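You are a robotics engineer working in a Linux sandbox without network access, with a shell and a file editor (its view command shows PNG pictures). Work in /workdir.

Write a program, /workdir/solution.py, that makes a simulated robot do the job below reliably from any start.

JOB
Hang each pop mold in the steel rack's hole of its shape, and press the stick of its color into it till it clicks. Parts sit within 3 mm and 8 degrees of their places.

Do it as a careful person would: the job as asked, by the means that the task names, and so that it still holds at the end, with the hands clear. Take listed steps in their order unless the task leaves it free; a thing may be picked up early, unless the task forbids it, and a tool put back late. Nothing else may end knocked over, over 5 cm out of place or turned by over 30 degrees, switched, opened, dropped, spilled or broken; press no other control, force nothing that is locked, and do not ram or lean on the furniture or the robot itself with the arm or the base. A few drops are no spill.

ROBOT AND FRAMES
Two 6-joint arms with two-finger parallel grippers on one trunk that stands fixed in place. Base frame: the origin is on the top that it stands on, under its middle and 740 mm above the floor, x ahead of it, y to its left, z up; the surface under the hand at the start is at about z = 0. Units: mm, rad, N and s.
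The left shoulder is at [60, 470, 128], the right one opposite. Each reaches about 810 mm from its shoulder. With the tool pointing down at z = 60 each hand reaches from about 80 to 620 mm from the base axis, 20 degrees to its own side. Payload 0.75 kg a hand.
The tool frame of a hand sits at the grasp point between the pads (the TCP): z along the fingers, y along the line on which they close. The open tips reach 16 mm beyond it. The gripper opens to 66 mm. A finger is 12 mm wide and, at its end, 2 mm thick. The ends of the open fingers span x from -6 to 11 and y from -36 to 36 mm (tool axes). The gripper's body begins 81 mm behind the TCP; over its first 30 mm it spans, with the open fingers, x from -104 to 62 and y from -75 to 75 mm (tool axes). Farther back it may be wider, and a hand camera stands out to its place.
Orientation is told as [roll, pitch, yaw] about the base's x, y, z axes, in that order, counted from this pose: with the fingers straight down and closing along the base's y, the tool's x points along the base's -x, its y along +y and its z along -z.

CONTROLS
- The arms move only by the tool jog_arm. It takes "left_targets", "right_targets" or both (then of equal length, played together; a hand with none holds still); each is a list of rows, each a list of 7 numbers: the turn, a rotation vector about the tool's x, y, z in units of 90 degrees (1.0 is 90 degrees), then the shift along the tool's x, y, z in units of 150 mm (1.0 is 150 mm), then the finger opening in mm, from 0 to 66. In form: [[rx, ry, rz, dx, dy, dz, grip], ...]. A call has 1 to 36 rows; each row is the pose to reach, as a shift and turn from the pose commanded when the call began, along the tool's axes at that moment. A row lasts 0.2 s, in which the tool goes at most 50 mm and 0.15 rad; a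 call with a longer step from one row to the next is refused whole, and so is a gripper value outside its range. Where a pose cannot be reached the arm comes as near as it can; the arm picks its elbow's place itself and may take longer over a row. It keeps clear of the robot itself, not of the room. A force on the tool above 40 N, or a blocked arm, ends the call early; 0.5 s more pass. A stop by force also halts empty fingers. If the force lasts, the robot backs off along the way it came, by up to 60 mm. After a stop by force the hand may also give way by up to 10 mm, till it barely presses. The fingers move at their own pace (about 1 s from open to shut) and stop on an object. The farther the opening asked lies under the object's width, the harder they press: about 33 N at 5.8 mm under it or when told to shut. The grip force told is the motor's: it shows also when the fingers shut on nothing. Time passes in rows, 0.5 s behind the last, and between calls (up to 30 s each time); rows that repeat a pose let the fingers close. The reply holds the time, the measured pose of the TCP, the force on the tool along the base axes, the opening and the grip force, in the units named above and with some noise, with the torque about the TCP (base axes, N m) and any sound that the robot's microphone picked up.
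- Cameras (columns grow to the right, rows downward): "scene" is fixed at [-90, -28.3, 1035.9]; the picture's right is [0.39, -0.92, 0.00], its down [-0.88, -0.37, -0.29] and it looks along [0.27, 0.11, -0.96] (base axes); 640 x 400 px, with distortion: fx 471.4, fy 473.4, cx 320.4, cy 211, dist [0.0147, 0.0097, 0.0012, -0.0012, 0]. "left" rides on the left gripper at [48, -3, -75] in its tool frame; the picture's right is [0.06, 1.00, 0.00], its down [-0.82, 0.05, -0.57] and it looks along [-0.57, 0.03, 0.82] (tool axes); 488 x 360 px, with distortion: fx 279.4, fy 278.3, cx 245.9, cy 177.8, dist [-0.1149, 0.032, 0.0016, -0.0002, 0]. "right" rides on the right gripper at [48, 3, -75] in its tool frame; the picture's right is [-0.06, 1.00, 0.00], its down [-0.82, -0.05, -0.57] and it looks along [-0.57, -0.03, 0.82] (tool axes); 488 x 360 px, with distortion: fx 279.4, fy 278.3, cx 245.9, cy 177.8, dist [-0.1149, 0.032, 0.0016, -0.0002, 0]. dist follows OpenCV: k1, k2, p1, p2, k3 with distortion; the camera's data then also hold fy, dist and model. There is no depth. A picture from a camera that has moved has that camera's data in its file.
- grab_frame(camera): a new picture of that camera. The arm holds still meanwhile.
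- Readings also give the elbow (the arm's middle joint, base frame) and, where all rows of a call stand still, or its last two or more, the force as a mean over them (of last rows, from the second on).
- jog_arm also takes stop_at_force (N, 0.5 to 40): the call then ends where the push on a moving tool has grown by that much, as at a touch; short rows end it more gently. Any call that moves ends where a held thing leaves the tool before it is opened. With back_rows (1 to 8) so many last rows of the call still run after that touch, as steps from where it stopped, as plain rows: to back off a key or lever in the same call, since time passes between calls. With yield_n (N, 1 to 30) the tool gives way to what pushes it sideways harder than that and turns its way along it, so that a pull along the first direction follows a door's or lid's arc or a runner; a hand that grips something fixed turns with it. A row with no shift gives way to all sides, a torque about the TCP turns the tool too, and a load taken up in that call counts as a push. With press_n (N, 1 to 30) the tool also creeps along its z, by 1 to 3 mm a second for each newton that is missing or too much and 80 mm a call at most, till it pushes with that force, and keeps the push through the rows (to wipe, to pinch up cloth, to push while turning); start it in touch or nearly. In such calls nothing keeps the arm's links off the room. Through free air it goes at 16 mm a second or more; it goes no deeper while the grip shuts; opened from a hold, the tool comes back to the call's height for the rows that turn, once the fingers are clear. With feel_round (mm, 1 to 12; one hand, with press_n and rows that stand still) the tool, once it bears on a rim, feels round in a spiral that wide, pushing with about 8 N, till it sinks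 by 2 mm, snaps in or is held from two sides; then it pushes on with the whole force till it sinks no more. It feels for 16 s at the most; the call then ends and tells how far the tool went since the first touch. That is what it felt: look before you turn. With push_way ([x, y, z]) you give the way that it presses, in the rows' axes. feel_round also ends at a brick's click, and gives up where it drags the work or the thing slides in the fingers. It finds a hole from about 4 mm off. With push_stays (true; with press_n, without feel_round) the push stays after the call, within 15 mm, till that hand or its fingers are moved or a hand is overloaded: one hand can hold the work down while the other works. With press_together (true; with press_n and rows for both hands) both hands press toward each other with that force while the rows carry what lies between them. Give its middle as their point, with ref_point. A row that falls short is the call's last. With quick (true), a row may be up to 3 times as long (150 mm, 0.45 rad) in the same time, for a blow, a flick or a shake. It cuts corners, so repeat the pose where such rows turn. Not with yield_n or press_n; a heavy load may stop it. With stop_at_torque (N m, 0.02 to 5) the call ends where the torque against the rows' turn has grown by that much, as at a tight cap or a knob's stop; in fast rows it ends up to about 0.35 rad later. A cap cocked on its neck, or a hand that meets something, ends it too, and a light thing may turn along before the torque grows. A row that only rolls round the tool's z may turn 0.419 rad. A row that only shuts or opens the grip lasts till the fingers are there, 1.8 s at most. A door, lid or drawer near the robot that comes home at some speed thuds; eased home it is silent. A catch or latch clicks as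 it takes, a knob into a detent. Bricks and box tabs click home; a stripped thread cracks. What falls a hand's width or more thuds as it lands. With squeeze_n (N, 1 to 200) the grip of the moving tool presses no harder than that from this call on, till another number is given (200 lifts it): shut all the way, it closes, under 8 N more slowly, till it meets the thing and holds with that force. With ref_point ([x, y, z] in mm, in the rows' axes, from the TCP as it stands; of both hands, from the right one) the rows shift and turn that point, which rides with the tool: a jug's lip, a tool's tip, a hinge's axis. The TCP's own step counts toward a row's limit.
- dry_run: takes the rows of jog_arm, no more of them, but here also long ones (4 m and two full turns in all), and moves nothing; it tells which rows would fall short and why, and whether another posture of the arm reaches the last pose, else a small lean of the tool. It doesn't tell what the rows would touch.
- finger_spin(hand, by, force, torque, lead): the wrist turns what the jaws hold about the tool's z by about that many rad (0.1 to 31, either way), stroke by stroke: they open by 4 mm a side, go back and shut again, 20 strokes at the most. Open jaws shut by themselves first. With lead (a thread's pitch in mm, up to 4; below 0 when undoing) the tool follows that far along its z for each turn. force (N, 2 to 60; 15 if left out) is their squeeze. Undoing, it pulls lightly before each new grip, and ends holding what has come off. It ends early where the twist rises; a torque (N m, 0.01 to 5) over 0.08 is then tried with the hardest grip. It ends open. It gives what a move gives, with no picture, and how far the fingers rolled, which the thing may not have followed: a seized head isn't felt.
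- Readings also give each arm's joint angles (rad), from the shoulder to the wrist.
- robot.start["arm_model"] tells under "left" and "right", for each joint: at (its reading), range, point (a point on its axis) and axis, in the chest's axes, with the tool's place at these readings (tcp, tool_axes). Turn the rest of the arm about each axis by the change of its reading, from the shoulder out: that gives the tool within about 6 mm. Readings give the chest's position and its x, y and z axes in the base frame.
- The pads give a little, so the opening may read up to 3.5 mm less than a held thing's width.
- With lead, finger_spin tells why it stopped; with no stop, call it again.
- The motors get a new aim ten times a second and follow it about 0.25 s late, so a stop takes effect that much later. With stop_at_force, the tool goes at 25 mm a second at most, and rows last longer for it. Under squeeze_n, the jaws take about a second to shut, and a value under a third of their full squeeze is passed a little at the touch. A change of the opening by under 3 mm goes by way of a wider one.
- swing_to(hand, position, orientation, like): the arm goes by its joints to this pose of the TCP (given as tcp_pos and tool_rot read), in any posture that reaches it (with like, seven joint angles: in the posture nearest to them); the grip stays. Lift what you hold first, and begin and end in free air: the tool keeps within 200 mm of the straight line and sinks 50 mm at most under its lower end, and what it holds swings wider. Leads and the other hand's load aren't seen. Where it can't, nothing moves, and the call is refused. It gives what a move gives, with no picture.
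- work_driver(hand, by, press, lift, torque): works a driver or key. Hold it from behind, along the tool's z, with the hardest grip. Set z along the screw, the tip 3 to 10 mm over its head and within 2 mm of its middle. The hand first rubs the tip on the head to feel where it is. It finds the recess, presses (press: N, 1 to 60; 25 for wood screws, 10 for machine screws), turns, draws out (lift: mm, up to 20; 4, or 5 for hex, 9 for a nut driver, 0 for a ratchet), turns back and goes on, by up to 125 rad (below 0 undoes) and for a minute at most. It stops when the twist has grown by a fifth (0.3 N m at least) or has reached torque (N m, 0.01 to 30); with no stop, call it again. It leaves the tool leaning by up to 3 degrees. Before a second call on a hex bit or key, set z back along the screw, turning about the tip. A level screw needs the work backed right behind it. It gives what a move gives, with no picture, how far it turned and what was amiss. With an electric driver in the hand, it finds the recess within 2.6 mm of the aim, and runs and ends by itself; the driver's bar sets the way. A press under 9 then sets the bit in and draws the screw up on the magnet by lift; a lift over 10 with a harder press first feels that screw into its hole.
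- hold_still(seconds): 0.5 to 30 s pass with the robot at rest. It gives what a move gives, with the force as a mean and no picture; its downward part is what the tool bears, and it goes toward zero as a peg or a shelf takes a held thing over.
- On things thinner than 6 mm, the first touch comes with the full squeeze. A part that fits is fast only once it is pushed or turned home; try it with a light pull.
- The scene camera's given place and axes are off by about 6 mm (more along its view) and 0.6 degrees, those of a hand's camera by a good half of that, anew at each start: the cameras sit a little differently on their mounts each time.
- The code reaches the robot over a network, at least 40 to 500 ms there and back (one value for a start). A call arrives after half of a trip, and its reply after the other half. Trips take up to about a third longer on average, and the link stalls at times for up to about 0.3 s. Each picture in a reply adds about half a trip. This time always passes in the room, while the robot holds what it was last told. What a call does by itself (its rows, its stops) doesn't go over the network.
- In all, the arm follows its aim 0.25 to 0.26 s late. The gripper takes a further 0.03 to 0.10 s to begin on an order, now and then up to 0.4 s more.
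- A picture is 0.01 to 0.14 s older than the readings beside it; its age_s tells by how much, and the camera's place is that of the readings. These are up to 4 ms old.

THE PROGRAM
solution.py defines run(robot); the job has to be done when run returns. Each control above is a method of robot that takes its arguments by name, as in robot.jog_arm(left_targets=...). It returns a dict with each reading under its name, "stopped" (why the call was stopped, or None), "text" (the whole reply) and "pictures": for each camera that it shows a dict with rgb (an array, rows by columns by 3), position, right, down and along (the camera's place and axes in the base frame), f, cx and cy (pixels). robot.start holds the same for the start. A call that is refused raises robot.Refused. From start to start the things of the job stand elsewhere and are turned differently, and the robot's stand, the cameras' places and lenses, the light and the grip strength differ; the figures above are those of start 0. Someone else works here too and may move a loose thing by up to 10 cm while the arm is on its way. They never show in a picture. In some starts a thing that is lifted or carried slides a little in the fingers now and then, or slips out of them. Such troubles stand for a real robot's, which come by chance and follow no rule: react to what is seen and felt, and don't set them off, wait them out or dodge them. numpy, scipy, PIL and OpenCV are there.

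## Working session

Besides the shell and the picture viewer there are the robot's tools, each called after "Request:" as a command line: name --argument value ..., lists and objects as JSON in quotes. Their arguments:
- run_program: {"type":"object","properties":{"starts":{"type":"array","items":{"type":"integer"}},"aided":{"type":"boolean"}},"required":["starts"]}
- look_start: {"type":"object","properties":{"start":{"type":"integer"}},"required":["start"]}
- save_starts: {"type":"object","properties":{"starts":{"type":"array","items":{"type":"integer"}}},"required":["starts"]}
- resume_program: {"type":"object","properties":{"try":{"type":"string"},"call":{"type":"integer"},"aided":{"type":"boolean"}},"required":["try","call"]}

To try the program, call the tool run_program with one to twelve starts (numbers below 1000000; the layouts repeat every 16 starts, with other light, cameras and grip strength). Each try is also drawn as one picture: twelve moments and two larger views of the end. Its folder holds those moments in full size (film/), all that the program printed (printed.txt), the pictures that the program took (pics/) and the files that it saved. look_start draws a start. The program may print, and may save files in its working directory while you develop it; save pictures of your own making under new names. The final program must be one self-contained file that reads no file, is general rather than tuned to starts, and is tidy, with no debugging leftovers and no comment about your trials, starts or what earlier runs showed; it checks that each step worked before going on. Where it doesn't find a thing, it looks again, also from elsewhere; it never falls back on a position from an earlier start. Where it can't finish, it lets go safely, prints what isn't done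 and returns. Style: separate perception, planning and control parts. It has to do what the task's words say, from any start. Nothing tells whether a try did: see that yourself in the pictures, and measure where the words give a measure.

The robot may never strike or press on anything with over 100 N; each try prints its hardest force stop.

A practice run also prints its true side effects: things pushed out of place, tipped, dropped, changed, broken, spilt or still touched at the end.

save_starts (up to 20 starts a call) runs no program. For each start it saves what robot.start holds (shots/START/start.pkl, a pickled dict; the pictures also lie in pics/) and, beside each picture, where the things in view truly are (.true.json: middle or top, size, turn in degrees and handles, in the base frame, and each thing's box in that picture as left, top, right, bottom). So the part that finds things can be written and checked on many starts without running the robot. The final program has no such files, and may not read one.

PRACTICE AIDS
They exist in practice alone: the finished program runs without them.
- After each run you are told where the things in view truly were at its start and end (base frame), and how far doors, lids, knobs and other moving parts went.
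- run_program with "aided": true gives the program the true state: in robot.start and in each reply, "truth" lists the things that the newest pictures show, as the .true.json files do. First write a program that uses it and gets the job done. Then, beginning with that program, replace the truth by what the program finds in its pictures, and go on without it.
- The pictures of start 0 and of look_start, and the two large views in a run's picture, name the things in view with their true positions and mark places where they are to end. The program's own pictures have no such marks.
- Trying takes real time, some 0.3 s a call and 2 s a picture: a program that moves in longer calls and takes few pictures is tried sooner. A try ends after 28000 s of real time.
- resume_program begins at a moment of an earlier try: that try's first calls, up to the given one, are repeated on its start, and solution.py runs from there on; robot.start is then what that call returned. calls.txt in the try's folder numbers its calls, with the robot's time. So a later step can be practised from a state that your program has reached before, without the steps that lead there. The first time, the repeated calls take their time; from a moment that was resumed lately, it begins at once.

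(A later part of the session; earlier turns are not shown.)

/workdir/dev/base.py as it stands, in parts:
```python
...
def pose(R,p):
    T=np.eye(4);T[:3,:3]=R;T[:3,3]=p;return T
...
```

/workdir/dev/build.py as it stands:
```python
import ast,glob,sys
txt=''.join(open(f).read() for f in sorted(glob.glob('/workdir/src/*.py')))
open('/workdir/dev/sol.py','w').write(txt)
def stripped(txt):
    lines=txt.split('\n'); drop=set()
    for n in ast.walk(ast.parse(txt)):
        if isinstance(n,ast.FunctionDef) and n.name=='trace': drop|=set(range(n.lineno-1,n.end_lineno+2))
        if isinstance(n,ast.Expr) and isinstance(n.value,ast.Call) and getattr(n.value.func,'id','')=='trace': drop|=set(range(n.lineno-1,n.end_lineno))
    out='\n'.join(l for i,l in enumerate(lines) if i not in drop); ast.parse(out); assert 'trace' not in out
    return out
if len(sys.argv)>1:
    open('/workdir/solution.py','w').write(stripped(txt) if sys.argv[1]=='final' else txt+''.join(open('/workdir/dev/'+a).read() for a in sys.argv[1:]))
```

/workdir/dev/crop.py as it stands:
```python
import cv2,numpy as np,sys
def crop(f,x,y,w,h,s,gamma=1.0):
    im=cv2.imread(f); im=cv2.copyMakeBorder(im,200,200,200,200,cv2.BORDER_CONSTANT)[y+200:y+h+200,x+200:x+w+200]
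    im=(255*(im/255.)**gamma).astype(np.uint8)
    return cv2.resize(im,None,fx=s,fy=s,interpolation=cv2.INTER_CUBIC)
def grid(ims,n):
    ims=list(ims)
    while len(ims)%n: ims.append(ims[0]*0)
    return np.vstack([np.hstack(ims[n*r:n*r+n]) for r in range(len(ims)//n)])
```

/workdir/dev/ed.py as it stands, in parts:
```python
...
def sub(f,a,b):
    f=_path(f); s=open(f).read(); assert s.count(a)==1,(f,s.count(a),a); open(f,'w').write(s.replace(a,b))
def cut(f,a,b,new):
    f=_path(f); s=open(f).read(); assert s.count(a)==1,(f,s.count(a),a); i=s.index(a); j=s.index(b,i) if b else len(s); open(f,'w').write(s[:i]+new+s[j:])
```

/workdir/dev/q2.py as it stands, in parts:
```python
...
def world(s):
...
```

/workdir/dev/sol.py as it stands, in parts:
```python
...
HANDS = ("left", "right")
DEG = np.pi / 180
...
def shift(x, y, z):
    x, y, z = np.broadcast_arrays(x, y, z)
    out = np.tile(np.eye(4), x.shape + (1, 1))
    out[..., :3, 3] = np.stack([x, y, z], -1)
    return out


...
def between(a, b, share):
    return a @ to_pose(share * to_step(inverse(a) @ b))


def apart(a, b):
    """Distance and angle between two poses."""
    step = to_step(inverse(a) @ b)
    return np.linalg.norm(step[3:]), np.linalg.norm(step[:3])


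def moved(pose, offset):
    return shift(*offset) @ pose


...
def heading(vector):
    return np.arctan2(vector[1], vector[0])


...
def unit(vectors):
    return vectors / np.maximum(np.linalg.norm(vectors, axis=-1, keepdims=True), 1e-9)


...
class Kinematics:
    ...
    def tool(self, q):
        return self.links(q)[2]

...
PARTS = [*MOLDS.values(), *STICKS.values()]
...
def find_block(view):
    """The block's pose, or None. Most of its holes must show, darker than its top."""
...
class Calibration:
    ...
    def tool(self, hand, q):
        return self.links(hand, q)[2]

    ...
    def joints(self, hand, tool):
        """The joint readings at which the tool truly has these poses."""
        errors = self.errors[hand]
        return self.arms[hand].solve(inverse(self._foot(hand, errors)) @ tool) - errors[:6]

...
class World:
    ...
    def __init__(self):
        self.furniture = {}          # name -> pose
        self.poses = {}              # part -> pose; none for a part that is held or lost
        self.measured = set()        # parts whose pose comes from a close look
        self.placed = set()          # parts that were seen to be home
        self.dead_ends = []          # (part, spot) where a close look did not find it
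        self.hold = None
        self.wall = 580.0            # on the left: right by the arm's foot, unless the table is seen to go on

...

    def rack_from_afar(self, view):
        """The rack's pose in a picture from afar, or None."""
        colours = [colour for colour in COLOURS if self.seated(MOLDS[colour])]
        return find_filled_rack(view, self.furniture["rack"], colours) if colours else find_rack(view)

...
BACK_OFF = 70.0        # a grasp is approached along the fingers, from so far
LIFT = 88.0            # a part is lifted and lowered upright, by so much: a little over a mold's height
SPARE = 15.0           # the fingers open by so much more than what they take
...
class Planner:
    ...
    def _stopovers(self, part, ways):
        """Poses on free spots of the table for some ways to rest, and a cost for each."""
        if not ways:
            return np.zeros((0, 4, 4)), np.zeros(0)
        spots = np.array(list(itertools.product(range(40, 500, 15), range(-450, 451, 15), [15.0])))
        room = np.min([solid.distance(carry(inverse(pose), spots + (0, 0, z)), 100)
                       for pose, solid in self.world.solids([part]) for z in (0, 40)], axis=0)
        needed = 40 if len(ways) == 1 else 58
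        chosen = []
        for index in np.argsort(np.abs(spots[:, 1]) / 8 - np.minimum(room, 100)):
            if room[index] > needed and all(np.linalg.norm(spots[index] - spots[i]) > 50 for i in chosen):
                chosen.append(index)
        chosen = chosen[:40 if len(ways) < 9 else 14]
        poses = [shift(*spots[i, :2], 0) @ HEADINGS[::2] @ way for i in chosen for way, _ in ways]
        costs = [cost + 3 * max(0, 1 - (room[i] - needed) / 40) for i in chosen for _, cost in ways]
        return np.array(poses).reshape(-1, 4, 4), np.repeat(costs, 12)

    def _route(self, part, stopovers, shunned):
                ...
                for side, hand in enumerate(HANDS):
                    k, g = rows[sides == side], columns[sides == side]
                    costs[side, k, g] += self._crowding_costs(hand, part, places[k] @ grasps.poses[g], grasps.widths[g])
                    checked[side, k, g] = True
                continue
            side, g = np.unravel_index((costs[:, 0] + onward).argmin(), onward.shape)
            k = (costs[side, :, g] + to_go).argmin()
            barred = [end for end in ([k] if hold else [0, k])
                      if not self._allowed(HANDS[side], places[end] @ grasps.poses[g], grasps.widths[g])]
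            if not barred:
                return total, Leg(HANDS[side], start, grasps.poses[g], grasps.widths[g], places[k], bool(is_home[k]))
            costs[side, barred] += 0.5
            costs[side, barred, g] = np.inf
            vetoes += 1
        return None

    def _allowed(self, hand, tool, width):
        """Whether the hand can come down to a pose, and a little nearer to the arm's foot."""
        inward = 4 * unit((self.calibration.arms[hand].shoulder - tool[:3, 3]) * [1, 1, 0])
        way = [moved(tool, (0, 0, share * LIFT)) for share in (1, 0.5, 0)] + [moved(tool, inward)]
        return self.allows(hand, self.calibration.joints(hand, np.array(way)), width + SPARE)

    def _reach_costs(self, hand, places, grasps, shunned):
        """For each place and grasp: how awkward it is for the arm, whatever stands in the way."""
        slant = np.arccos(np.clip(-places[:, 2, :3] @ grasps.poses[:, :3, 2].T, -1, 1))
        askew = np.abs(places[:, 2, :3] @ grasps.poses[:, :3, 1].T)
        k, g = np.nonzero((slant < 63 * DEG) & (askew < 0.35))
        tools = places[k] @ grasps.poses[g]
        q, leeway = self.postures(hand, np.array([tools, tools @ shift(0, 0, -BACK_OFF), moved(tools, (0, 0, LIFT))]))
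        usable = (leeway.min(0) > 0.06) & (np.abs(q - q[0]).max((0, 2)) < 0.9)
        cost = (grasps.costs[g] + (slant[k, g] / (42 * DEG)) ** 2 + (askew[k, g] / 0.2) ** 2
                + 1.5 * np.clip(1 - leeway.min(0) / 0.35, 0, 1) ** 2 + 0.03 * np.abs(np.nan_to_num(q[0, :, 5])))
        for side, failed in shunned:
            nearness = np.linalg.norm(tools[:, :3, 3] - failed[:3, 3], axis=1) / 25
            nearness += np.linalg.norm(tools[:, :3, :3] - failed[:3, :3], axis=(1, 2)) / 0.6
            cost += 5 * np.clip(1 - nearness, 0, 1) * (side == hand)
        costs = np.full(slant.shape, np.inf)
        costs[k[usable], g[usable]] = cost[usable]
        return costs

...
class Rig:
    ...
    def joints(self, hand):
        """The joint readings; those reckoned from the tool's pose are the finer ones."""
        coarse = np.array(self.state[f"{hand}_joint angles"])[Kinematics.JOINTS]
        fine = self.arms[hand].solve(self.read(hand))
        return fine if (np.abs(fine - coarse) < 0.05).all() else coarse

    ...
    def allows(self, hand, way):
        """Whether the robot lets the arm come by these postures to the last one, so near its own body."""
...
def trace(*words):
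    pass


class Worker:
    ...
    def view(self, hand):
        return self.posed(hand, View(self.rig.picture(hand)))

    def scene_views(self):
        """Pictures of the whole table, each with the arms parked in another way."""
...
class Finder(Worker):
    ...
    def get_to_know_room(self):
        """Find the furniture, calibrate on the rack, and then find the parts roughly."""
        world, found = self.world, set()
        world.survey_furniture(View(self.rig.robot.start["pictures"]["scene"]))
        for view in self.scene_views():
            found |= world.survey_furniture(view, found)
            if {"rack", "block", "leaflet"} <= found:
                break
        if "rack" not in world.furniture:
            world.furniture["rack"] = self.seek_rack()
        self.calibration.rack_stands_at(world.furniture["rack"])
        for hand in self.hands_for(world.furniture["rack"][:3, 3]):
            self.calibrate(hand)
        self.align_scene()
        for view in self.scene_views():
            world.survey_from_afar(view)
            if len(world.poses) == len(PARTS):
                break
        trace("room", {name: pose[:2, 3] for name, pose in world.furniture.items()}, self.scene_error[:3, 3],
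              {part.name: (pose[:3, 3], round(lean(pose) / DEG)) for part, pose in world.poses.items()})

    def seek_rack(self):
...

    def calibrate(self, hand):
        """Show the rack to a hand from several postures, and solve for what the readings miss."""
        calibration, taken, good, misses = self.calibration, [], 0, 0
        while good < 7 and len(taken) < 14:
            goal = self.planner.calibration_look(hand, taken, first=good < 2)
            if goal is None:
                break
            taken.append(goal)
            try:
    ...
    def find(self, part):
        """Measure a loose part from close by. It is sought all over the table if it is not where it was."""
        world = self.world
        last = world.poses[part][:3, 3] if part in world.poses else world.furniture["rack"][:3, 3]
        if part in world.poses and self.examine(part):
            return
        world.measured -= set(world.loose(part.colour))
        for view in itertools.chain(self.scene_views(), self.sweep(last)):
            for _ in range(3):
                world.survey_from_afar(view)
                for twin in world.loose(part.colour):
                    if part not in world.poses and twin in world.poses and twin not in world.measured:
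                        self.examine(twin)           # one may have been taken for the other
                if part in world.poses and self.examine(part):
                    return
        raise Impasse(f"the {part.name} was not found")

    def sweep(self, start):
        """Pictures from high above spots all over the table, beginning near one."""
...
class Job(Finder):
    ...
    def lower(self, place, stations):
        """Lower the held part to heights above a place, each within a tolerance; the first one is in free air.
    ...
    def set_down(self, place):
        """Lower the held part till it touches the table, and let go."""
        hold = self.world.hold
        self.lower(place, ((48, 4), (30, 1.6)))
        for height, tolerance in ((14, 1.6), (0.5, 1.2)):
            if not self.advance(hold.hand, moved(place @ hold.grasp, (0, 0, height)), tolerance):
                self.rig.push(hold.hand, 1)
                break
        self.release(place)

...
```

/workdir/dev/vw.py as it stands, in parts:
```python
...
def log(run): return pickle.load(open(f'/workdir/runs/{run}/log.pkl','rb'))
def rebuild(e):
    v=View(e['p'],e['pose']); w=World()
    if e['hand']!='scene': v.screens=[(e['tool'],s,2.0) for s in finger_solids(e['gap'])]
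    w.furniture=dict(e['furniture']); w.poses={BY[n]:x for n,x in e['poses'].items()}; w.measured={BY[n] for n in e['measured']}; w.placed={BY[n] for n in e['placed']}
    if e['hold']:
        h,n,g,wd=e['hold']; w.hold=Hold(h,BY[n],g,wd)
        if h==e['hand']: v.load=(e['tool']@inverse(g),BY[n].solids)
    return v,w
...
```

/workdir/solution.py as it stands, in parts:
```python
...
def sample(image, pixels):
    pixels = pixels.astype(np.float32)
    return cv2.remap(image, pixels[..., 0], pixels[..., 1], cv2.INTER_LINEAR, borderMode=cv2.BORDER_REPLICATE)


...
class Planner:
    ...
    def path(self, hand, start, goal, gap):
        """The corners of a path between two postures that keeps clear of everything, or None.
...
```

```bash
cd /workdir && cat dev/vw.py && cat dev/dbg.py && ls runs/026_start40001 | head && grep -n -E "SETBACK|lay down|room|put |pick " runs/026_start40001/say.txt | cut -c1-220 | head -70
```

```text
# offline: rebuild logged views and worlds
from off import *
BY={p.name:p for p in PARTS}
def log(run): return pickle.load(open(f'/workdir/runs/{run}/log.pkl','rb'))
def rebuild(e):
    v=View(e['p'],e['pose']); w=World()
    if e['hand']!='scene': v.screens=[(e['tool'],s,2.0) for s in finger_solids(e['gap'])]
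    w.furniture=dict(e['furniture']); w.poses={BY[n]:x for n,x in e['poses'].items()}; w.measured={BY[n] for n in e['measured']}; w.placed={BY[n] for n in e['placed']}
    if e['hold']:
        h,n,g,wd=e['hold']; w.hold=Hold(h,BY[n],g,wd)
        if h==e['hand']: v.load=(e['tool']@inverse(g),BY[n].solids)
    return v,w
def draw(im,v,part,pose,s,c=(255,255,255)):
    e=part_edges(v,part,pose,2.0); px=v.project(e.points,pose); dots(im,px[v.inside(px)],s,c,0)
def picture(e,s=1.3,known=True):
    v,w=rebuild(e); im=show(v,s)
    if known:
        for p,x in w.poses.items():
            if carry(inverse(v.pose),x[None,:3,3])[0,2]>30: draw(im,v,p,x,s)
        if v.load: draw(im,v,w.hold.part,v.load[0],s,(0,255,255))
    cv2.putText(im,f"{e['n']} {e['hand']}",(4,16),0,0.55,(0,0,255),2); return im
if __name__=='__main__':
    d=log(sys.argv[1]); V={e['n']:e for e in d['views']}; ns=[int(a) for a in sys.argv[2:]]
    ims=[picture(V[min(V,key=lambda k:abs(k-n))],1.3 if len(ns)<=4 else 0.87) for n in ns]
    ims=[cv2.resize(i,ims[0].shape[1::-1]) for i in ims]
    cv2.imwrite('/workdir/view/a.png',grid(ims,2 if len(ns)<=4 else 3))


# ---- dev only
import pickle, time, traceback
np.set_printoptions(precision=1, suppress=True, linewidth=250)
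LOG = []
JOB = []
VIEWS = []
TRUTH = {}
def trace(*words):
    with open('say.txt', 'a') as f:
        print(len(LOG), *[round(float(w), 2) if isinstance(w, float) else w for w in words], file=f)
        if words[0] == 'SETBACK' and not words[2].startswith(('Setback', 'Impasse')): print(traceback.format_exc(), file=f)
class Tap:
    def __init__(s, robot): s.r = robot; s.start = robot.start; s.Refused = robot.Refused
    def __getattr__(s, name):
        def call(**k):
            r = getattr(s.r, name)(**k)
            e = dict(r); pics = e.pop('pictures', None)
            if name != 'grab_frame': e.pop('truth', None)
            for t in r.get('truth', []): TRUTH[t['name']] = t
            LOG.append((name, k, e))
            if r.get('heard') or r.get('stopped'): trace('HEARD/STOP', r.get('heard'), r.get('stopped'))
            if name == 'jog_arm' and 'out of reach' in r['text']: trace('REACH', [l for l in r['text'].split('\n') if 'out of reach' in l])
            if name == 'dry_run' and 'every row' not in r['text']: trace('dry', r['text'][:170])
            if name == 'grab_frame' and JOB:
                job = JOB[0]; w = job.world; hand = k['camera']; p = pics[hand]
                tool = None if hand == 'scene' else job.tool(hand)
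                VIEWS.append(dict(n=len(LOG), hand=hand, p=p, tool=tool, gap=None if tool is None else job.rig.gap(hand),
                      pose=job.scene_error @ View(p).told if tool is None else tool @ job.calibration.seat(hand), furniture=dict(w.furniture),
                      poses={q.name: x for q, x in w.poses.items()}, measured=[q.name for q in w.measured], placed=[q.name for q in w.placed],
                      hold=w.hold and (w.hold.hand, w.hold.part.name, w.hold.grasp, w.hold.width)))
            return r
        return call
_init = Worker.__init__
def _logged_init(self, robot):
    _init(self, robot); JOB.append(self)
Worker.__init__ = _logged_init
_run = run
def run(robot):
    t0 = time.time()
    try:
        _run(Tap(robot))
        robot = JOB[0].rig.picture('scene')
    except Exception:
        trace(traceback.format_exc()); print(traceback.format_exc()[-600:])
    finally:
        c = JOB[0].calibration
        pickle.dump(dict(log=LOG, views=VIEWS, errors=c.errors, seats=c.seats, truth=TRUTH, start={k: v for k, v in JOB[0].rig.robot.start.items()}), open('log.pkl', 'wb'))
        trace('real', round(time.time() - t0), 'cpu', round(time.process_time()), 'sim', JOB[0].rig.state['time'], 'placed', len(JOB[0].world.placed))
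calls.txt
film
film.png
log.pkl
pics
printed.txt
say.txt
solution.py
17:54 room {'rack': array([235.7,  13.8]), 'leaflet': array([505. ,  96.2]), 'carton': array([661.8, 486.6])} [16.2 -2.6  0. ] {'purple mold': (array([ 37. , 289.4,  82. ]), 0), 'purple stick': (array([ 45.7, 332.5,  25.
19:58 pick purple mold left slant 28 tilt 28 50.0 to [ 223.6 -113.6   90. ] 0 True
25:70 put purple mold [ 223.6 -113.6   90. ] True
35:101 pick red mold left slant 14 tilt 14 50.0 to [229.1 -49.7  90.5] 0 True
41:113 put red mold [229.1 -49.7  90.5] True
51:138 pick orange mold left slant 0 tilt 0 50.0 to [235.7  14.   90.3] 0 True
57:150 put orange mold [235.7  14.   90.3] True
67:174 pick green mold left slant 0 tilt 0 50.0 to [241.6  77.7  90. ] 0 True
73:187 put green mold [241.6  77.7  90. ] True
83:211 pick yellow mold left slant 0 tilt 0 50.0 to [247.8 140.9  90. ] 0 True
89:223 put yellow mold [247.8 140.9  90. ] True
99:251 pick purple stick right slant 21 tilt 96 21.6 to [ 280.  -390.    23.9] 63 False
105:265 put purple stick [ 280.  -390.    23.9] False
111:280 pick purple stick right slant 43 tilt 20 21.6 to [ 224.5 -112.6   91.8] 0 True
117:296 put purple stick [ 224.5 -112.6   91.8] True
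130:320 pick red stick right slant 2 tilt 116 11.8 to [ 415.  -150.    25.8] 116 False
136:334 put red stick [ 415.  -150.    25.8] False
142:349 pick red stick right slant 21 tilt 96 21.6 to [ 250.  -360.    23.9] 63 False
148:365 put red stick [ 235.  -330.    23.9] False
151:369 SETBACK red stick Setback('the right arm was stopped: stopped in row 4 (right hand): the force on the tool passed its limit at 48 N (the readings are from after the stop); the commanded pose is now the measured o
153:373 put red stick [ 265.  -375.    23.9] False
159:390 pick red stick right slant 43 tilt 20 21.6 to [230.  -49.5  90.9] 0 True
165:405 put red stick [230.  -49.5  90.9] True
179:442 pick orange stick right slant 20 tilt 96 21.6 to [ 130.  -240.    23.9] 63 False
185:454 put orange stick [ 130.  -240.    23.9] False
188:459 SETBACK orange stick Setback('the right arm was stopped: stopped in row 4 (right hand): the force on the tool passed its limit at 47 N (the readings are from after the stop); the commanded pose is now the measure
190:463 put orange stick [ 130.  -240.    23.9] False
193:467 SETBACK orange stick Setback('the right arm was stopped: stopped in row 4 (right hand): the force on the tool passed its limit at 45 N (the readings are from after the stop); the commanded pose is now the measure
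195:471 put orange stick [ 130.  -240.    23.9] False
198:475 SETBACK orange stick Setback('the right arm was stopped: stopped in row 4 (right hand): the force on the tool passed its limit at 40 N (the readings are from after the stop); the commanded pose is now the measure
200:479 put orange stick [ 130.  -240.    23.9] False
203:483 SETBACK orange stick Setback('the right arm was stopped: stopped in row 5 (right hand): the force on the tool passed its limit at 45 N (the readings are from after the stop); the commanded pose is now the measure
205:487 put orange stick [ 130.  -240.    23.9] False
207:489 SETBACK orange stick Setback('the orange stick has slid in the fingers')
209:492 lay down orange stick [  70.  -135.    34.4]
214:508 pick orange stick right slant 3 tilt 60 21.6 to [ 310.  -300.    23.9] 63 False
220:521 put orange stick [ 340.  -345.    23.9] False
226:538 pick orange stick right slant 43 tilt 20 21.6 to [236.   13.1  90.9] 0 True
232:557 put orange stick [236.   13.1  90.9] True
245:585 pick green stick right slant 21 tilt 96 21.6 to [ 385.  -135.    23.9] 63 False
251:598 put green stick [ 385.  -135.    23.9] False
257:613 pick green stick left slant 43 tilt 20 21.6 to [241.9  78.5  91.1] 0 True
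263:632 put green stick [241.9  78.5  91.1] True
276:659 pick yellow stick left slant 22 tilt 96 21.6 to [190.  285.   23.9] 63 False
282:677 put yellow stick [190.  285.   23.9] False
288:692 pick yellow stick left slant 43 tilt 20 21.6 to [247.4 142.   91.3] 0 True
294:706 put yellow stick [247.4 142.   91.3] True
```

```bash
cd /workdir && sed -n 1,196p src/b_shapes.py | grep -n -E "FURNITURE|BLOCK|STAND|PARKED|LEAFLET" ; sed -n '/^FURNITURE/,/^$/p' src/b_shapes.py; cat src/h_control.py
```

```text
18:RACK_TOP, HOLE_PITCH, BLOCK_TOP = 72.0, 64.0, 52.0
22:LEAFLET_LEAN = 27 * DEG
109:FURNITURE = dict(
112:    block=[box((-95, 95), (-58, 58), (-BLOCK_TOP, 0))],
117:STAND = [(np.eye(4), cylinder(52, 0, 45)), (np.eye(4), cylinder(34, 0, 110)), (np.eye(4), cylinder(24, 0, 700)),
123:PARKED = {hand: (shift(60, 460 * side, 0), box((-60, 320), (-90, 90), (290, 540)))
FURNITURE = dict(
    rack=[box((-170, 170), (-40, 40), (-3, 0)), box((-170, 170), (-50, 50), (-RACK_TOP, 3 - RACK_TOP)),
          box((-170, -158), (-40, 40), (-RACK_TOP, 0)), box((158, 170), (-40, 40), (-RACK_TOP, 0))],
    block=[box((-95, 95), (-58, 58), (-BLOCK_TOP, 0))],
    leaflet=[Solid(ring(rectangle(215, 100) + [0, 95], 0), ring(rectangle(215, 10) + [0, 138], 270))],
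    carton=[cylinder(90, 0, 180)])



# =====================================================================================
# Control: moving the soft arms
# =====================================================================================

class Setback(Exception):
    """A step did not work out. The job looks again and tries anew."""


class Impasse(Setback):
    """A step cannot be done as things stand. The job turns to another part first."""


class Rig:
    """The robot's controls, in terms of postures.

    The joints stick until their aim is some way ahead. So each move leads every joint by that
    much, and takes the lead back once the joint is there. A joint that has moved comes to rest a
    little off at random, so fine corrections move as few joints as will do.
    """

    STICTION = np.array([4.7, 0.0, 6.5, 1.3, 1.3, 3.2]) * 1e-3
    STICTION_PER_REACH = np.array([0, 2.2e-5, 0, 0, 0, 0])
    SCATTER = 2.5e-3
    JOINT_CHOICES = np.array(list(itertools.product((0, 1), repeat=6)))[1:]
    MARKS = np.array([[0, 0, 0], [0, 0, 60], [25, 0, 30], [-25, 0, 30]], float)
    ROWS = 25

    def __init__(self, robot):
        self.robot, self.state = robot, robot.start
        chest = np.array(self.state["chest position"], float)
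        self.arms = {hand: Kinematics(self.state["arm_model"][hand], chest) for hand in HANDS}
        self.opening = {hand: OPEN for hand in HANDS}
        self.clicked = False         # whether a click was heard since this was last reset

    def read(self, hand):
        """The tool's pose as the motors tell it."""
        roll, pitch, yaw = self.state[f"{hand}_tool_rot"]
        return shift(*self.state[f"{hand}_tcp_pos"]) @ turn_z(yaw) @ turn_y(pitch) @ turn_x(roll) @ DOWN

    def joints(self, hand):
        """The joint readings; those reckoned from the tool's pose are the finer ones."""
        coarse = np.array(self.state[f"{hand}_joint angles"])[Kinematics.JOINTS]
        fine = self.arms[hand].solve(self.read(hand))
        return fine if (np.abs(fine - coarse) < 0.05).all() else coarse

    def gap(self, hand):
        return self.state[f"{hand}_finger_gap"]

    def listen(self, reply):
        self.clicked |= any(word in str(reply.get("heard")) for word in ("snap", "click"))
        return reply

    def picture(self, camera):
        return self.listen(self.robot.grab_frame(camera=camera))["pictures"][camera]

    def rows(self, hand, changes):
        """The robot's rows for changes of the tool's pose, with no jump where they pass a half turn."""
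        steps = np.array([to_step(change) for change in changes])
        for before, turn in zip(steps[:, :3], steps[1:, :3]):
            if before @ turn < -4:
                turn *= 1 - 2 * np.pi / np.linalg.norm(turn)
        rows = np.c_[steps / np.repeat([np.pi / 2, 150], 3), np.full(len(steps), self.opening[hand])]
        return {f"{hand}_targets": rows.tolist()}

    def jog(self, hand, changes, **options):
        """Play changes of the tool's pose, each counted from where the call begins."""
        try:
            self.state = self.listen(self.robot.jog_arm(**self.rows(hand, changes), **options))
        except self.robot.Refused as refusal:
            raise Setback(f"the {hand} arm refused a move: {refusal}") from None
        return self.state

    def allows(self, hand, way):
        """Whether the robot lets the arm come by these postures to the last one, so near its own body."""
        changes = inverse(self.read(hand)) @ self.arms[hand].tool(way)
        try:
            verdict = self.robot.dry_run(**self.rows(hand, changes))["text"]
        except self.robot.Refused:
            return True
        return not ("body" in verdict and f" {len(way)} (" in verdict)

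    def play(self, hand, postures):
        """Go through postures, one a row."""
        arm, start = self.arms[hand], self.joints(hand)
        reach = np.linalg.norm((arm.tool(postures[-1])[:3, 3] - arm.shoulder)[:2])
        lead, aims, stiction = np.zeros(6), [], self.STICTION + self.STICTION_PER_REACH * reach
        for step, posture in zip(np.diff([start, *postures], axis=0), postures):
            lead = np.where(np.abs(step) * len(postures) > 5e-4, np.sign(step) * stiction, lead)
            aims.append(posture + lead)
        tools = arm.tool(np.array([start, *aims, aims[-1], aims[-1], postures[-1]]))
        reply = self.jog(hand, inverse(tools[0]) @ tools[1:])
        if reply["stopped"]:
            raise Setback(f"the {hand} arm was stopped: {reply['stopped']}")
        if "leant on" in reply["text"]:
            raise Setback(f"the {hand} arm touched something")

    def marks(self, hand, q):
        """Where points round the fingertips are, scaled so that a difference's norm is a mean distance.

        Height counts half: parts are taken and put from above.
        """
        return (carry(self.arms[hand].tool(q), self.MARKS) * (0.5, 0.5, 0.25)).reshape(*q.shape[:-1], -1)

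    def miss(self, hand, goal):
        return np.linalg.norm(self.marks(hand, goal) - self.marks(hand, self.joints(hand)))

    def follow(self, hand, postures):
        """Go along a path of postures that begins at the present one."""
        for first in range(1, len(postures), self.ROWS):
            stretch = postures[first:first + self.ROWS]
            drift = self.joints(hand) - postures[first - 1]
            fading = np.clip(1 - np.arange(1, len(stretch) + 1) / min(len(stretch), 5), 0, 1)
            self.play(hand, stretch + drift * fading[:, None])
            if self.miss(hand, stretch[-1]) > 30:
                raise Setback(f"the {hand} arm fell short")

    def settle(self, hand, goal, tolerance):
        """Nudge the arm onto a nearby posture. It gives up before the nudges add up to a push."""
        nudged = 0
        for _ in range(6):
            now = self.joints(hand)
            error = self.marks(hand, goal) - self.marks(hand, now)
            if np.linalg.norm(error) < tolerance or np.linalg.norm(nudged) > 3.5:
                return
            slopes = (self.marks(hand, now + 1e-3 * np.eye(6)) - self.marks(hand, now)).T / 1e-3
            choices = slopes * self.JOINT_CHOICES[:, None]
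            steps = np.linalg.pinv(choices, rcond=1e-2) @ error
            expected = ((steps @ slopes.T - error) ** 2).sum(1) + ((choices * self.SCATTER) ** 2).sum((1, 2))
            self.play(hand, np.linspace(now, now + steps[expected.argmin()], int(np.linalg.norm(error) / 10) + 2)[1:])
            nudged = nudged + slopes @ steps[expected.argmin()] - (self.marks(hand, self.joints(hand))
                                                                   - self.marks(hand, now))

    def push(self, hand, force, **options):
        """Press straight down with that force."""
        self.jog(hand, [np.eye(4)] * 7, press_n=force, push_way=(-self.read(hand)[2, :3]).tolist(), **options)

    def grip(self, hand, opening):
        """Move the fingers and wait till they rest."""
        self.opening[hand] = float(np.clip(opening, 0, OPEN))
        for _ in range(3):
            before = self.gap(hand)
            if abs(before - self.opening[hand]) < 1.5 and opening > 0:
                break
            self.jog(hand, [np.eye(4)] * 2)
            if abs(self.gap(hand) - before) < 0.5:
                break
```

```bash
cd /workdir/dev && cat > bl1.py <<'EOF'
from vw import *
import time
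d=log('026_start40001')
for n,t in d['truth'].items():
    if 'mold' not in n and 'stick' not in n: print(n,{k:t[k] for k in t if k in('middle','top','size','turn')})
for e in d['views']:
    if e['n']>300: break
    v,w=rebuild(e)
    t0=time.time(); b=find_block(v); dt=time.time()-t0
    if b is not None or e['n']<60: print(e['n'],e['hand'],v.pose[:3,3].round(),None if b is None else (b[:3,3].round(1),round(heading(b[:3,0])/DEG)),round(dt,1))
EOF
timeout 550 python3 bl1.py 2>&1 | tail -60
```

```text
drying block {'size': [190.0, 116.0, 52.0]}
ice pop leaflet {'size': [420.0, 193.0, 265.0]}
pop bag carton {'size': [120.0, 70.0, 170.0]}
3 scene [-126. -574.  906.] None 1.5
6 scene [-126. -574.  906.] None 1.5
9 scene [-126. -574.  906.] None 1.4
13 left [218.  23. 342.] None 3.1
16 left [225.  57. 320.] (array([ 194., -297.,   52.]), -91) 3.1
19 left [247.  15. 243.] None 3.2
22 left [249.  11. 256.] None 3.1
24 left [228.  36. 237.] None 3.0
27 left [216.  36. 232.] (array([ 208.1, -298.4,   52. ]), -90) 3.0
29 left [252.  60. 217.] None 3.1
33 right [236.  12. 340.] None 3.3
36 right [245. -21. 318.] None 3.6
39 right [234.   8. 258.] None 3.2
43 right [233.  -4. 236.] None 3.5
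46 right [224.  -6. 234.] None 3.5
49 right [199.   4. 252.] None 3.5
51 right [211. -24. 255.] (array([ 198.1, -298.2,   52. ]), -91) 3.5
53 scene [-126. -574.  906.] (array([ 184.1, -294. ,   52. ]), -90) 1.7
54 scene [-110. -577.  906.] (array([ 200.4, -296.6,   52. ]), -90) 1.8
56 left [ 37. 283. 267.] None 3.5
115 left [238. -20. 240.] (array([ 197.9, -298.5,   52. ]), -91) 4.7
278 right [ 255. -489.  218.] (array([ 193.9, -295.2,   52. ]), -92) 2.4
```

```bash
cd /workdir/dev && python3 vw.py 026_start40001 3 6 9 365 369 458 && cat off.py | head -40
```

```text
# offline helpers: calibrate a logged run with the program's own classes
import sys,pickle,time; sys.path.insert(0,'/workdir/dev')
from sol import *
from crop import grid
np.set_printoptions(precision=2,suppress=True,linewidth=200)
def readpose(r,h):
    a=r[h+'_tool_rot']; return shift(*r[h+'_tcp_pos'])@turn_z(a[2])@turn_y(a[1])@turn_x(a[0])@DOWN
def load(run):
    L=pickle.load(open(f'/workdir/runs/{run}/log.pkl','rb')); st=L[0][2]; out=[]; last=None; truth={}
    for n,k,r,c in L:
        if 'left_tcp_pos' in r: last=r
        for t in r.get('truth',[]): truth[t['name']]=t
        if n=='grab_frame': out.append(dict(h=k['camera'],p=r['pictures'][k['camera']],r=last))
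    return st,out,truth
def mkcal(st):
    arms={h:Kinematics(st['arm_model'][h],np.array(st['chest position'])) for h in HANDS}
    seats={h:inverse(readpose(st,h))@View(st['pictures'][h]).told for h in HANDS}
    for h in HANDS: seats[h][:3,3]=[48,-3*arms[h].side,-74.6]
    cal=Calibration(arms,seats)
    for h in HANDS:
        v=View(st['pictures'][h]); f=fit_fingers(v,v.pose@inverse(seats[h]),st[h+'_finger_gap']); cal.add_fingers(h,v.pose,f)
    cal.solve(); return cal
def mkview(cal,it):
    h=it['h']; v=View(it['p'])
    if h=='scene': return v
    v.q=np.array(it['r'][h+'_joint angles'])[Kinematics.JOINTS]; v.read=v.told@inverse(cal.seats[h])
    v.tool=cal.tool(h,v.q,v.read); v.pose=v.tool@cal.seat(h); v.screens=[(v.tool,s,1.5) for s in finger_solids(it['r'][h+'_finger_gap'])]
    return v
def show(v,s=1):
    im=np.clip(v.rgb[...,::-1]**0.8*190,0,255).astype(np.uint8); return cv2.resize(im,None,fx=s,fy=s,interpolation=cv2.INTER_CUBIC)
def dots(im,px,s=1,c=(0,0,255),r=1):
    for u in px: cv2.circle(im,tuple(np.round((u+.5)*s-.5).astype(int)),r,c,-1)
```

View /workdir/view/a.png

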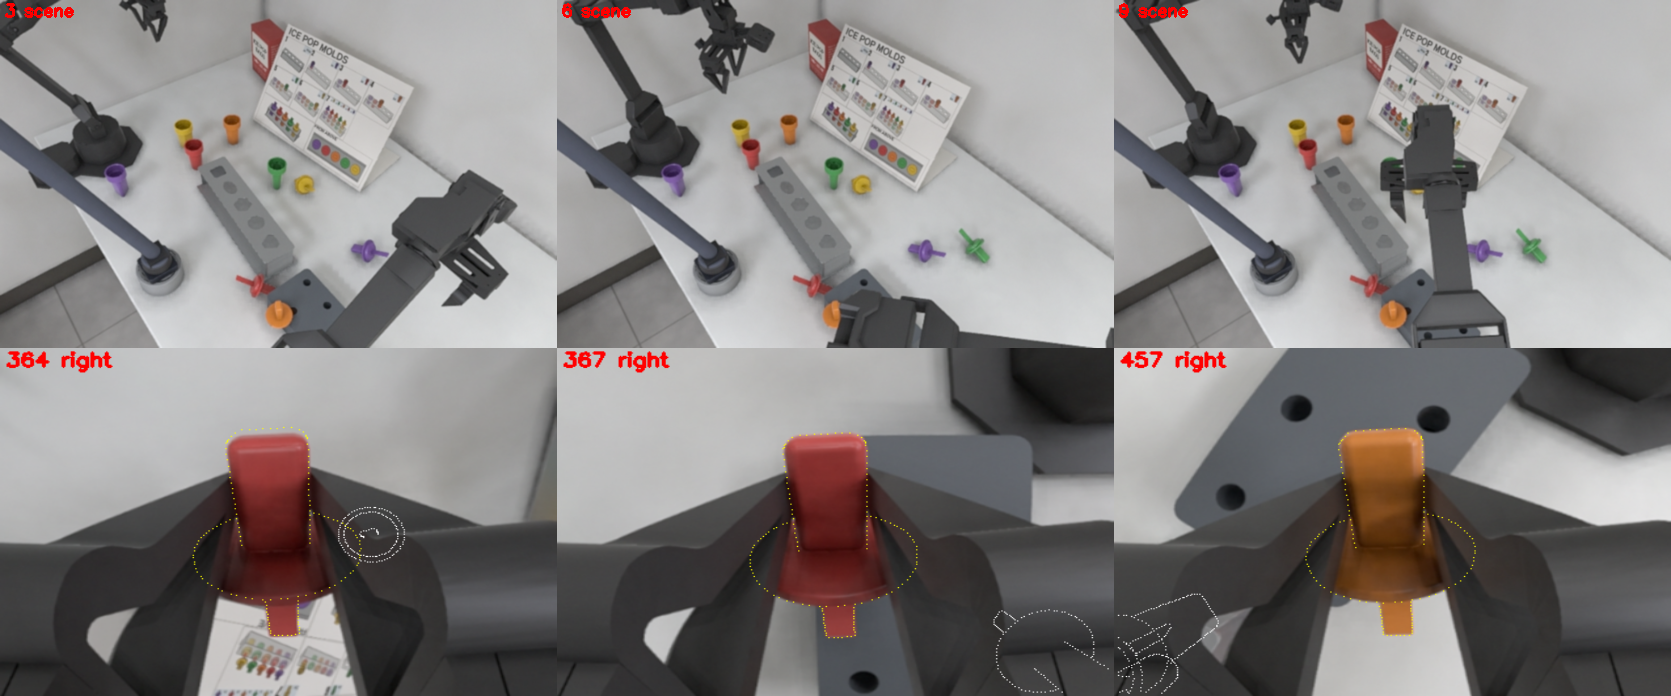

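```bash
cd /workdir/dev && cat ed.py && cat > edit_d.py <<'EOF'
from ed import *
sub('f_','''        self.hold = None
        self.wall''','''        self.taken_spots = []        # spots of the table where setting a part down met something
        self.hold = None
        self.wall''')
sub('f_','''    def rack_from_afar(self, view):''','''    def spot_block(self, view):
        """Look for the block anywhere in a picture, and tell whether it shows. Only a new place is noted."""
        pose, before = find_block(view), self.furniture.get("block")
        if pose is not None and (before is None or np.any(np.array(apart(pose, before)) > (18, 6 * DEG))):
            self.furniture["block"] = pose
        return pose is not None

    def rack_from_afar(self, view):''')
sub('g_','''        needed = 40 if len(ways) == 1 else 58
''','''        for taken in self.world.taken_spots:
            room = np.minimum(room, np.linalg.norm(spots[:, :2] - taken[:2], axis=1) - 25)
        needed = 40 if len(ways) == 1 else 58
''')
sub('g_','''                      if not self._allowed(HANDS[side], places[end] @ grasps.poses[g], grasps.widths[g])]''',
'''                      if not self._allowed(HANDS[side], places[end] @ grasps.poses[g], grasps.widths[g], end == 0)]''')
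cut('g_','    def _allowed(self','    def _reach_costs','''    def _allowed(self, hand, tool, width, taking):
        """Whether the hand can come to a pose at which it takes or puts, and a little nearer to the arm's foot."""
        before = tool @ shift(0, 0, -BACK_OFF) if taking else moved(tool, (0, 0, LIFT))
        inward = 4 * unit((self.calibration.arms[hand].shoulder - tool[:3, 3]) * [1, 1, 0])
        way = [between(before, tool, share) for share in (0, 0.5, 1)] + [moved(tool, inward)]
        return self.allows(hand, self.calibration.joints(hand, np.array(way)), width + SPARE)

''')
sub('i_','''            if len(world.poses) == len(PARTS):
                break
        trace("room"''','''            if len(world.poses) == len(PARTS):
                break
        if "block" not in world.furniture:
            self.seek_block(world.furniture["rack"][:3, 3])
        trace("room"''')
sub('i_','''    def calibrate(self, hand):''','''    def seek_block(self, start):
        """Look for the block from afar, and then with the hands, beginning near a spot."""
        return any(map(self.world.spot_block, itertools.chain(self.scene_views(), self.sweep(start))))

    def calibrate(self, hand):''')
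sub('i_','''        for view in itertools.chain(self.scene_views(), self.sweep(last)):
            for _ in range(3):''','''        for view in itertools.chain(self.scene_views(), self.sweep(last)):
            if isinstance(part, Stick):
                world.spot_block(view)               # it may have been moved with the sticks that stand in it
            for _ in range(3):''')
sub('i_','''        self.lower(place, ((48, 4), (30, 1.6)))
''','''        try:
            self.lower(place, ((60, 4), (44, 4), (30, 1.6)))
        except Setback:
            self.world.taken_spots.append(place[:3, 3])
            raise
''')
EOF
python3 edit_d.py && python3 build.py && grep -n "def between" -A8 sol.py && grep -n "def apart" -A6 sol.py && grep -n "def alike" -A8 sol.py
```

```text
import glob
def _path(f): return f if '/' in f else glob.glob('/workdir/src/'+f+'*')[0]
def sub(f,a,b):
    f=_path(f); s=open(f).read(); assert s.count(a)==1,(f,s.count(a),a); open(f,'w').write(s.replace(a,b))
def cut(f,a,b,new):
    f=_path(f); s=open(f).read(); assert s.count(a)==1,(f,s.count(a),a); i=s.index(a); j=s.index(b,i) if b else len(s); open(f,'w').write(s[:i]+new+s[j:])
82:def between(a, b, share):
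83-    return a @ to_pose(share * to_step(inverse(a) @ b))
84-
85-
86-def apart(a, b):
87-    """Distance and angle between two poses."""
88-    step = to_step(inverse(a) @ b)
89-    return np.linalg.norm(step[3:]), np.linalg.norm(step[:3])
90-
86:def apart(a, b):
87-    """Distance and angle between two poses."""
88-    step = to_step(inverse(a) @ b)
89-    return np.linalg.norm(step[3:]), np.linalg.norm(step[:3])
90-
91-
92-def moved(pose, offset):
1029:def alike(a, b, distance, angle):
1030-    """Whether two poses of a part have about the same place and axis."""
1031-    return np.linalg.norm(a[:3, 3] - b[:3, 3]) < distance and a[:3, 2] @ b[:3, 2] > np.cos(angle)
1032-
1033-
1034-def bears_out(view, part, pose, screens=()):
1035-    """Whether a picture has the part's colour where a pose puts it, as far as that is in sight."""
1036-    points = part.hull * (0.8, 0.8, 0.9)
1037-    pixels = view.project(points[view.unscreened(points, pose, screens)], pose)
```

```bash
cd /workdir/dev && cat > bl2.py <<'EOF'
from vw import *
import glob,os,random
random.seed(1)
runs=sorted(os.path.basename(os.path.dirname(p)) for p in glob.glob('/workdir/runs/02[2-6]*/log.pkl'))
tot=found=bad=0
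for r in runs:
    d=log(r); V=[e for e in d['views'] if 'block' in e['furniture']]
    if not V: continue
    last=V[-1]['furniture']['block']
    sc=[e for e in V if e['hand']=='scene' and e['n']>70]
    hv=[e for e in V if e['hand']!='scene' and e['n']>70 and e['pose'][2,3]>215]
    for e in sc[-2:]+random.sample(hv,min(7,len(hv))):
        v,w=rebuild(e); b=find_block(v); tot+=1
        if b is not None:
            found+=1; dd,a=apart(b,last)
            if dd>18 or a>6*DEG: bad+=1; print(r,e['n'],e['hand'],round(dd),round(a/DEG),flush=True)
    print(r,tot,found,bad,flush=True)
EOF
nohup nice python3 bl2.py > bl2.out 2>&1 &
cd /workdir && python3 dev/build.py dbg.py && python3 dev/names.py solution.py | grep -v "unused local" | head
```

```text
unused globals []
unused methods []
unknown attrs ['T', 'add', 'all', 'any', 'append', 'argmax', 'argmin', 'astype', 'clear', 'discard', 'dry_run', 'dump', 'equations', 'format_exc', 'get', 'grab_frame', 'index', 'items', 'jog_arm', 'max', 'mean', 'min', 'pop', 'process_time', 'ravel', 'reshape', 'shape', 'sort', 'split', 'startswith', 'sum', 'suppress', 'time', 'tolist', 'update', 'values', 'x']
long 2535 123
long 2551 121
long 2552 142
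long 2553 142
long 2571 172
```

```bash
cd /workdir && cat dev/mk_res.py dev/res.py | cut -c1-200 | head -50; cat > dev/inj4.py <<'EOF'


# ---- dev only: the block never shows from afar
_find_block = find_block
def find_block(view):
    pose = None if view.size[0] == 640 else _find_block(view)
    trace('find_block', view.size[0], None if pose is None else pose[:3, 3])
    return pose
EOF
python3 dev/build.py dbg.py inj4.py
```

```text
# make res.py: restores the job's state from a logged try, for resume_program
import sys,pickle,base64,numpy as np
run,n=sys.argv[1],int(sys.argv[2])
d=pickle.load(open(f'/workdir/runs/{run}/log.pkl','rb'))
e=min((e for e in d['views'] if e['n']>=n),key=lambda e:e['n'])
L=lambda x:np.asarray(x).tolist()
st=dict(errors={k:L(v) for k,v in d['errors'].items()},seats={k:L(v) for k,v in d['seats'].items()},
        furniture={k:L(v) for k,v in e['furniture'].items()},poses={k:L(v) for k,v in e['poses'].items()},measured=e['measured'],placed=e['placed'],
        arm_model=d['start']['arm_model'],chest=L(d['start']['chest position']))
sc=next(v for v in d['views'][::-1] if v['hand']=='scene')
sys.path.insert(0,'.'); import sol
st['scene_error']=L(sc['pose']@sol.inverse(sol.View(sc['p']).told))
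print(e['n'],e['placed'],e['hold'] and e['hold'][:2])
open('res.py','w').write('''
ST=%r
from numpy import array
_run2=run
def run(robot):
    class R:
        def __init__(s):
            s.Refused=robot.Refused; s.start=dict(robot.start)
            pics={}
            for c in ('left','right','scene'): pics.update(robot.grab_frame(camera=c)['pictures'])
            s.start.update(robot.hold_still(seconds=0.5)); s.start['pictures']=pics
            s.start['arm_model']=ST['arm_model']; s.start['chest position']=ST['chest']
        def __getattr__(s,n): return getattr(robot,n)
    def restore(self):
        BY={p.name:p for p in PARTS}; w=self.world
        self.calibration.errors={k:array(v) for k,v in ST['errors'].items()}; self.calibration.seats={k:array(v) for k,v in ST['seats'].items()}
        self.scene_error=array(ST['scene_error']); w.furniture={k:array(v) for k,v in ST['furniture'].items()}
        w.poses={BY[k]:array(v) for k,v in ST['poses'].items()}; w.measured={BY[k] for k in ST['measured']}; w.placed={BY[k] for k in ST['placed']}
        self.clicked={p for p in w.placed if isinstance(p,Stick)}
    Job.get_to_know_room=restore
    _run2(R())
'''%st)

ST={'errors': {'left': [-0.0049641787829805386, -0.0019699986601393713, -0.0017940345271383919, -0.024841925104691822, 0.0418763345573221, 0.006205077945525175, 0.0009636860399757513, 0.00139124879849
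from numpy import array
_run2=run
def run(robot):
    class R:
        def __init__(s):
            s.Refused=robot.Refused; s.start=dict(robot.start)
            pics={}
            for c in ('left','right','scene'): pics.update(robot.grab_frame(camera=c)['pictures'])
            s.start.update(robot.hold_still(seconds=0.5)); s.start['pictures']=pics
            s.start['arm_model']=ST['arm_model']; s.start['chest position']=ST['chest']
        def __getattr__(s,n): return getattr(robot,n)
    def restore(self):
        BY={p.name:p for p in PARTS}; w=self.world
```

Request:
run_program --starts '[40001,40005]' --aided true

```text
start 40001: the program ran to its end; ended at 1261 s after 663 calls; force stops 0; side effects: none; picture: runs/027_start40001/film.png
truly, at the start (base frame, mm): steel mold rack middle [236.0, 15.0, 36.0], turned 85.0 degrees; red pop mold middle [242.0, 256.0, 41.0], turned 69.0 degrees; yellow pop mold middle [261.0, 345.0, 41.0], turned 15.0 degrees; green pop mold middle [379.0, 66.0, 41.0], turned 56.0 degrees; purple pop mold middle [36.0, 290.0, 41.0], turned 43.0 degrees; orange pop mold middle [382.0, 281.0, 41.0], turned 109.0 degrees; red pop stick middle [150.0, -159.0, 27.0], turned 44.0 degrees; yellow pop stick middle [425.0, 2.0, 27.0], turned 169.0 degrees; green pop stick middle [515.0, -302.0, 27.0], turned 9.0 degrees; purple pop stick middle [414.0, -248.0, 27.0], turned 18.0 degrees; orange pop stick middle [137.0, -258.0, 57.0], turned 62.0 degrees; ice pop leaflet middle [606.0, 131.0, 133.0], turned -82.0 degrees; drying block middle [201.0, -298.0, 26.0], turned -90.0 degrees; pop bag carton middle [670.0, 490.0, 85.0], turned -97.0 degrees
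truly, at the end (base frame, mm): steel mold rack middle [236.0, 15.0, 36.0], turned 85.0 degrees; red pop mold middle [230.0, -49.0, 49.0], turned 47.0 degrees; yellow pop mold middle [247.0, 141.0, 49.0], turned -5.0 degrees; green pop mold middle [243.0, 78.0, 49.0], turned 85.0 degrees; purple pop mold middle [225.0, -112.0, 49.0], turned -155.0 degrees; orange pop mold middle [237.0, 14.0, 49.0], turned 85.0 degrees; red pop stick middle [230.0, -49.0, 88.0], turned 85.0 degrees; yellow pop stick middle [247.0, 141.0, 88.0], turned 86.0 degrees; green pop stick middle [243.0, 78.0, 88.0], turned -95.0 degrees; purple pop stick middle [225.0, -112.0, 88.0], turned -95.0 degrees; orange pop stick middle [237.0, 14.0, 88.0], turned -95.0 degrees; drying block middle [201.0, -298.0, 26.0], turned -90.0 degrees

start 40005: the program ran to its end; ended at 1471 s after 743 calls; force stops 0; side effects: none; picture: runs/027_start40005/film.png
truly, at the start (base frame, mm): steel mold rack middle [235.0, 28.0, 36.0], turned -86.0 degrees; red pop mold middle [93.0, -16.0, 41.0], turned -52.0 degrees; yellow pop mold middle [198.0, 319.0, 41.0], turned -101.0 degrees; green pop mold middle [223.0, 444.0, 41.0], turned -178.0 degrees; purple pop mold middle [71.0, 132.0, 41.0], turned 160.0 degrees; orange pop mold middle [365.0, 332.0, 41.0], turned -66.0 degrees; red pop stick middle [404.0, -381.0, 27.0], turned 175.0 degrees; yellow pop stick middle [420.0, -593.0, 27.0], turned -101.0 degrees; green pop stick middle [350.0, -105.0, 27.0], turned -129.0 degrees; orange pop stick middle [-19.0, -88.0, 27.0], turned 67.0 degrees; ice pop leaflet middle [544.0, 30.0, 133.0], turned -83.0 degrees; drying block middle [251.0, -338.0, 26.0], turned -70.0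 degrees
truly, at the end (base frame, mm): steel mold rack middle [235.0, 28.0, 36.0], turned -86.0 degrees; red pop mold middle [230.0, 92.0, 49.0], turned -67.0 degrees; yellow pop mold middle [243.0, -99.0, 49.0], turned 4.0 degrees; green pop mold middle [239.0, -36.0, 49.0], turned -86.0 degrees; purple pop mold middle [226.0, 157.0, 49.0], turned 154.0 degrees; orange pop mold middle [235.0, 28.0, 49.0], turned -86.0 degrees; red pop stick middle [230.0, 92.0, 88.0], turned 93.0 degrees; yellow pop stick middle [243.0, -99.0, 88.0], turned 95.0 degrees; green pop stick middle [239.0, -36.0, 88.0], turned -86.0 degrees; purple pop stick middle [226.0, 157.0, 88.0], turned -87.0 degrees; orange pop stick middle [235.0, 28.0, 88.0], turned -86.0 degrees; drying block middle [251.0, -338.0, 26.0], turned -70.0 degrees
```

```bash
cd /workdir; grep -h -E "SETBACK|REACH|lay down|not found|INJECT|find_block|^[0-9]+ real" runs/027*/say.txt | cut -c1-200; tail -30 dev/bl2.out
```

```text
0 find_block 640 None
3 find_block 640 None
6 find_block 640 None
9 find_block 640 None
55 find_block 640 None
58 find_block 640 None
61 find_block 640 None
64 find_block 488 None
67 find_block 488 None
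70 find_block 488 None
73 find_block 488 [ 199.1 -300.3   52. ]
663 real 1867 cpu 125 sim 1260.9 placed 10
0 find_block 640 None
3 find_block 640 None
6 find_block 640 None
9 find_block 640 None
51 find_block 640 None
54 find_block 640 None
57 find_block 640 None
61 find_block 488 None
63 find_block 488 None
66 find_block 488 None
68 find_block 488 None
71 find_block 488 None
73 find_block 488 None
76 find_block 488 None
79 find_block 488 None
81 find_block 488 None
84 find_block 488 None
86 find_block 488 None
88 find_block 488 [ 254.  -337.2   52. ]
92 not found purple mold [ 192.8 -383.2  134. ]
554 not found green stick [232.6 465.1  25.8]
556 find_block 640 None
559 find_block 640 None
562 find_block 640 None
565 find_block 488 None
567 find_block 488 None
569 find_block 488 None
571 find_block 488 None
573 find_block 488 None
575 find_block 488 None
577 find_block 488 None
579 find_block 488 None
581 find_block 488 None
583 find_block 488 None
585 find_block 488 None
588 find_block 488 None
743 real 2170 cpu 211 sim 1470.6 placed 10
022_start173205 249 right 33 180
022_start173205 24 4 2
022_start2012 33 6 2
022_start2013 74 left 30 180
022_start2013 41 10 3
022_start2014 50 12 3
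022_start2015 58 13 3
022_start223606 66 14 3
022_start27183 75 17 3
022_start31416 83 20 3
022_start57721 92 22 3
022_start69314 100 23 3
023_start27183 108 25 3
025_start3000 117 28 3
025_start3007 183 left 31 180
025_start3007 126 31 4
025_start3008 134 34 4
026_start3000 142 39 4
026_start3007 150 42 4
026_start3012 159 44 4
026_start3013 168 46 4
026_start3014 177 48 4
026_start3015 295 left 19 1
026_start3015 185 52 5
026_start40002 661 left 64 0
026_start40002 193 55 6
026_start40003 201 56 6
026_start40004 209 61 6
026_start40005 218 63 6
026_start40006 226 64 6
```

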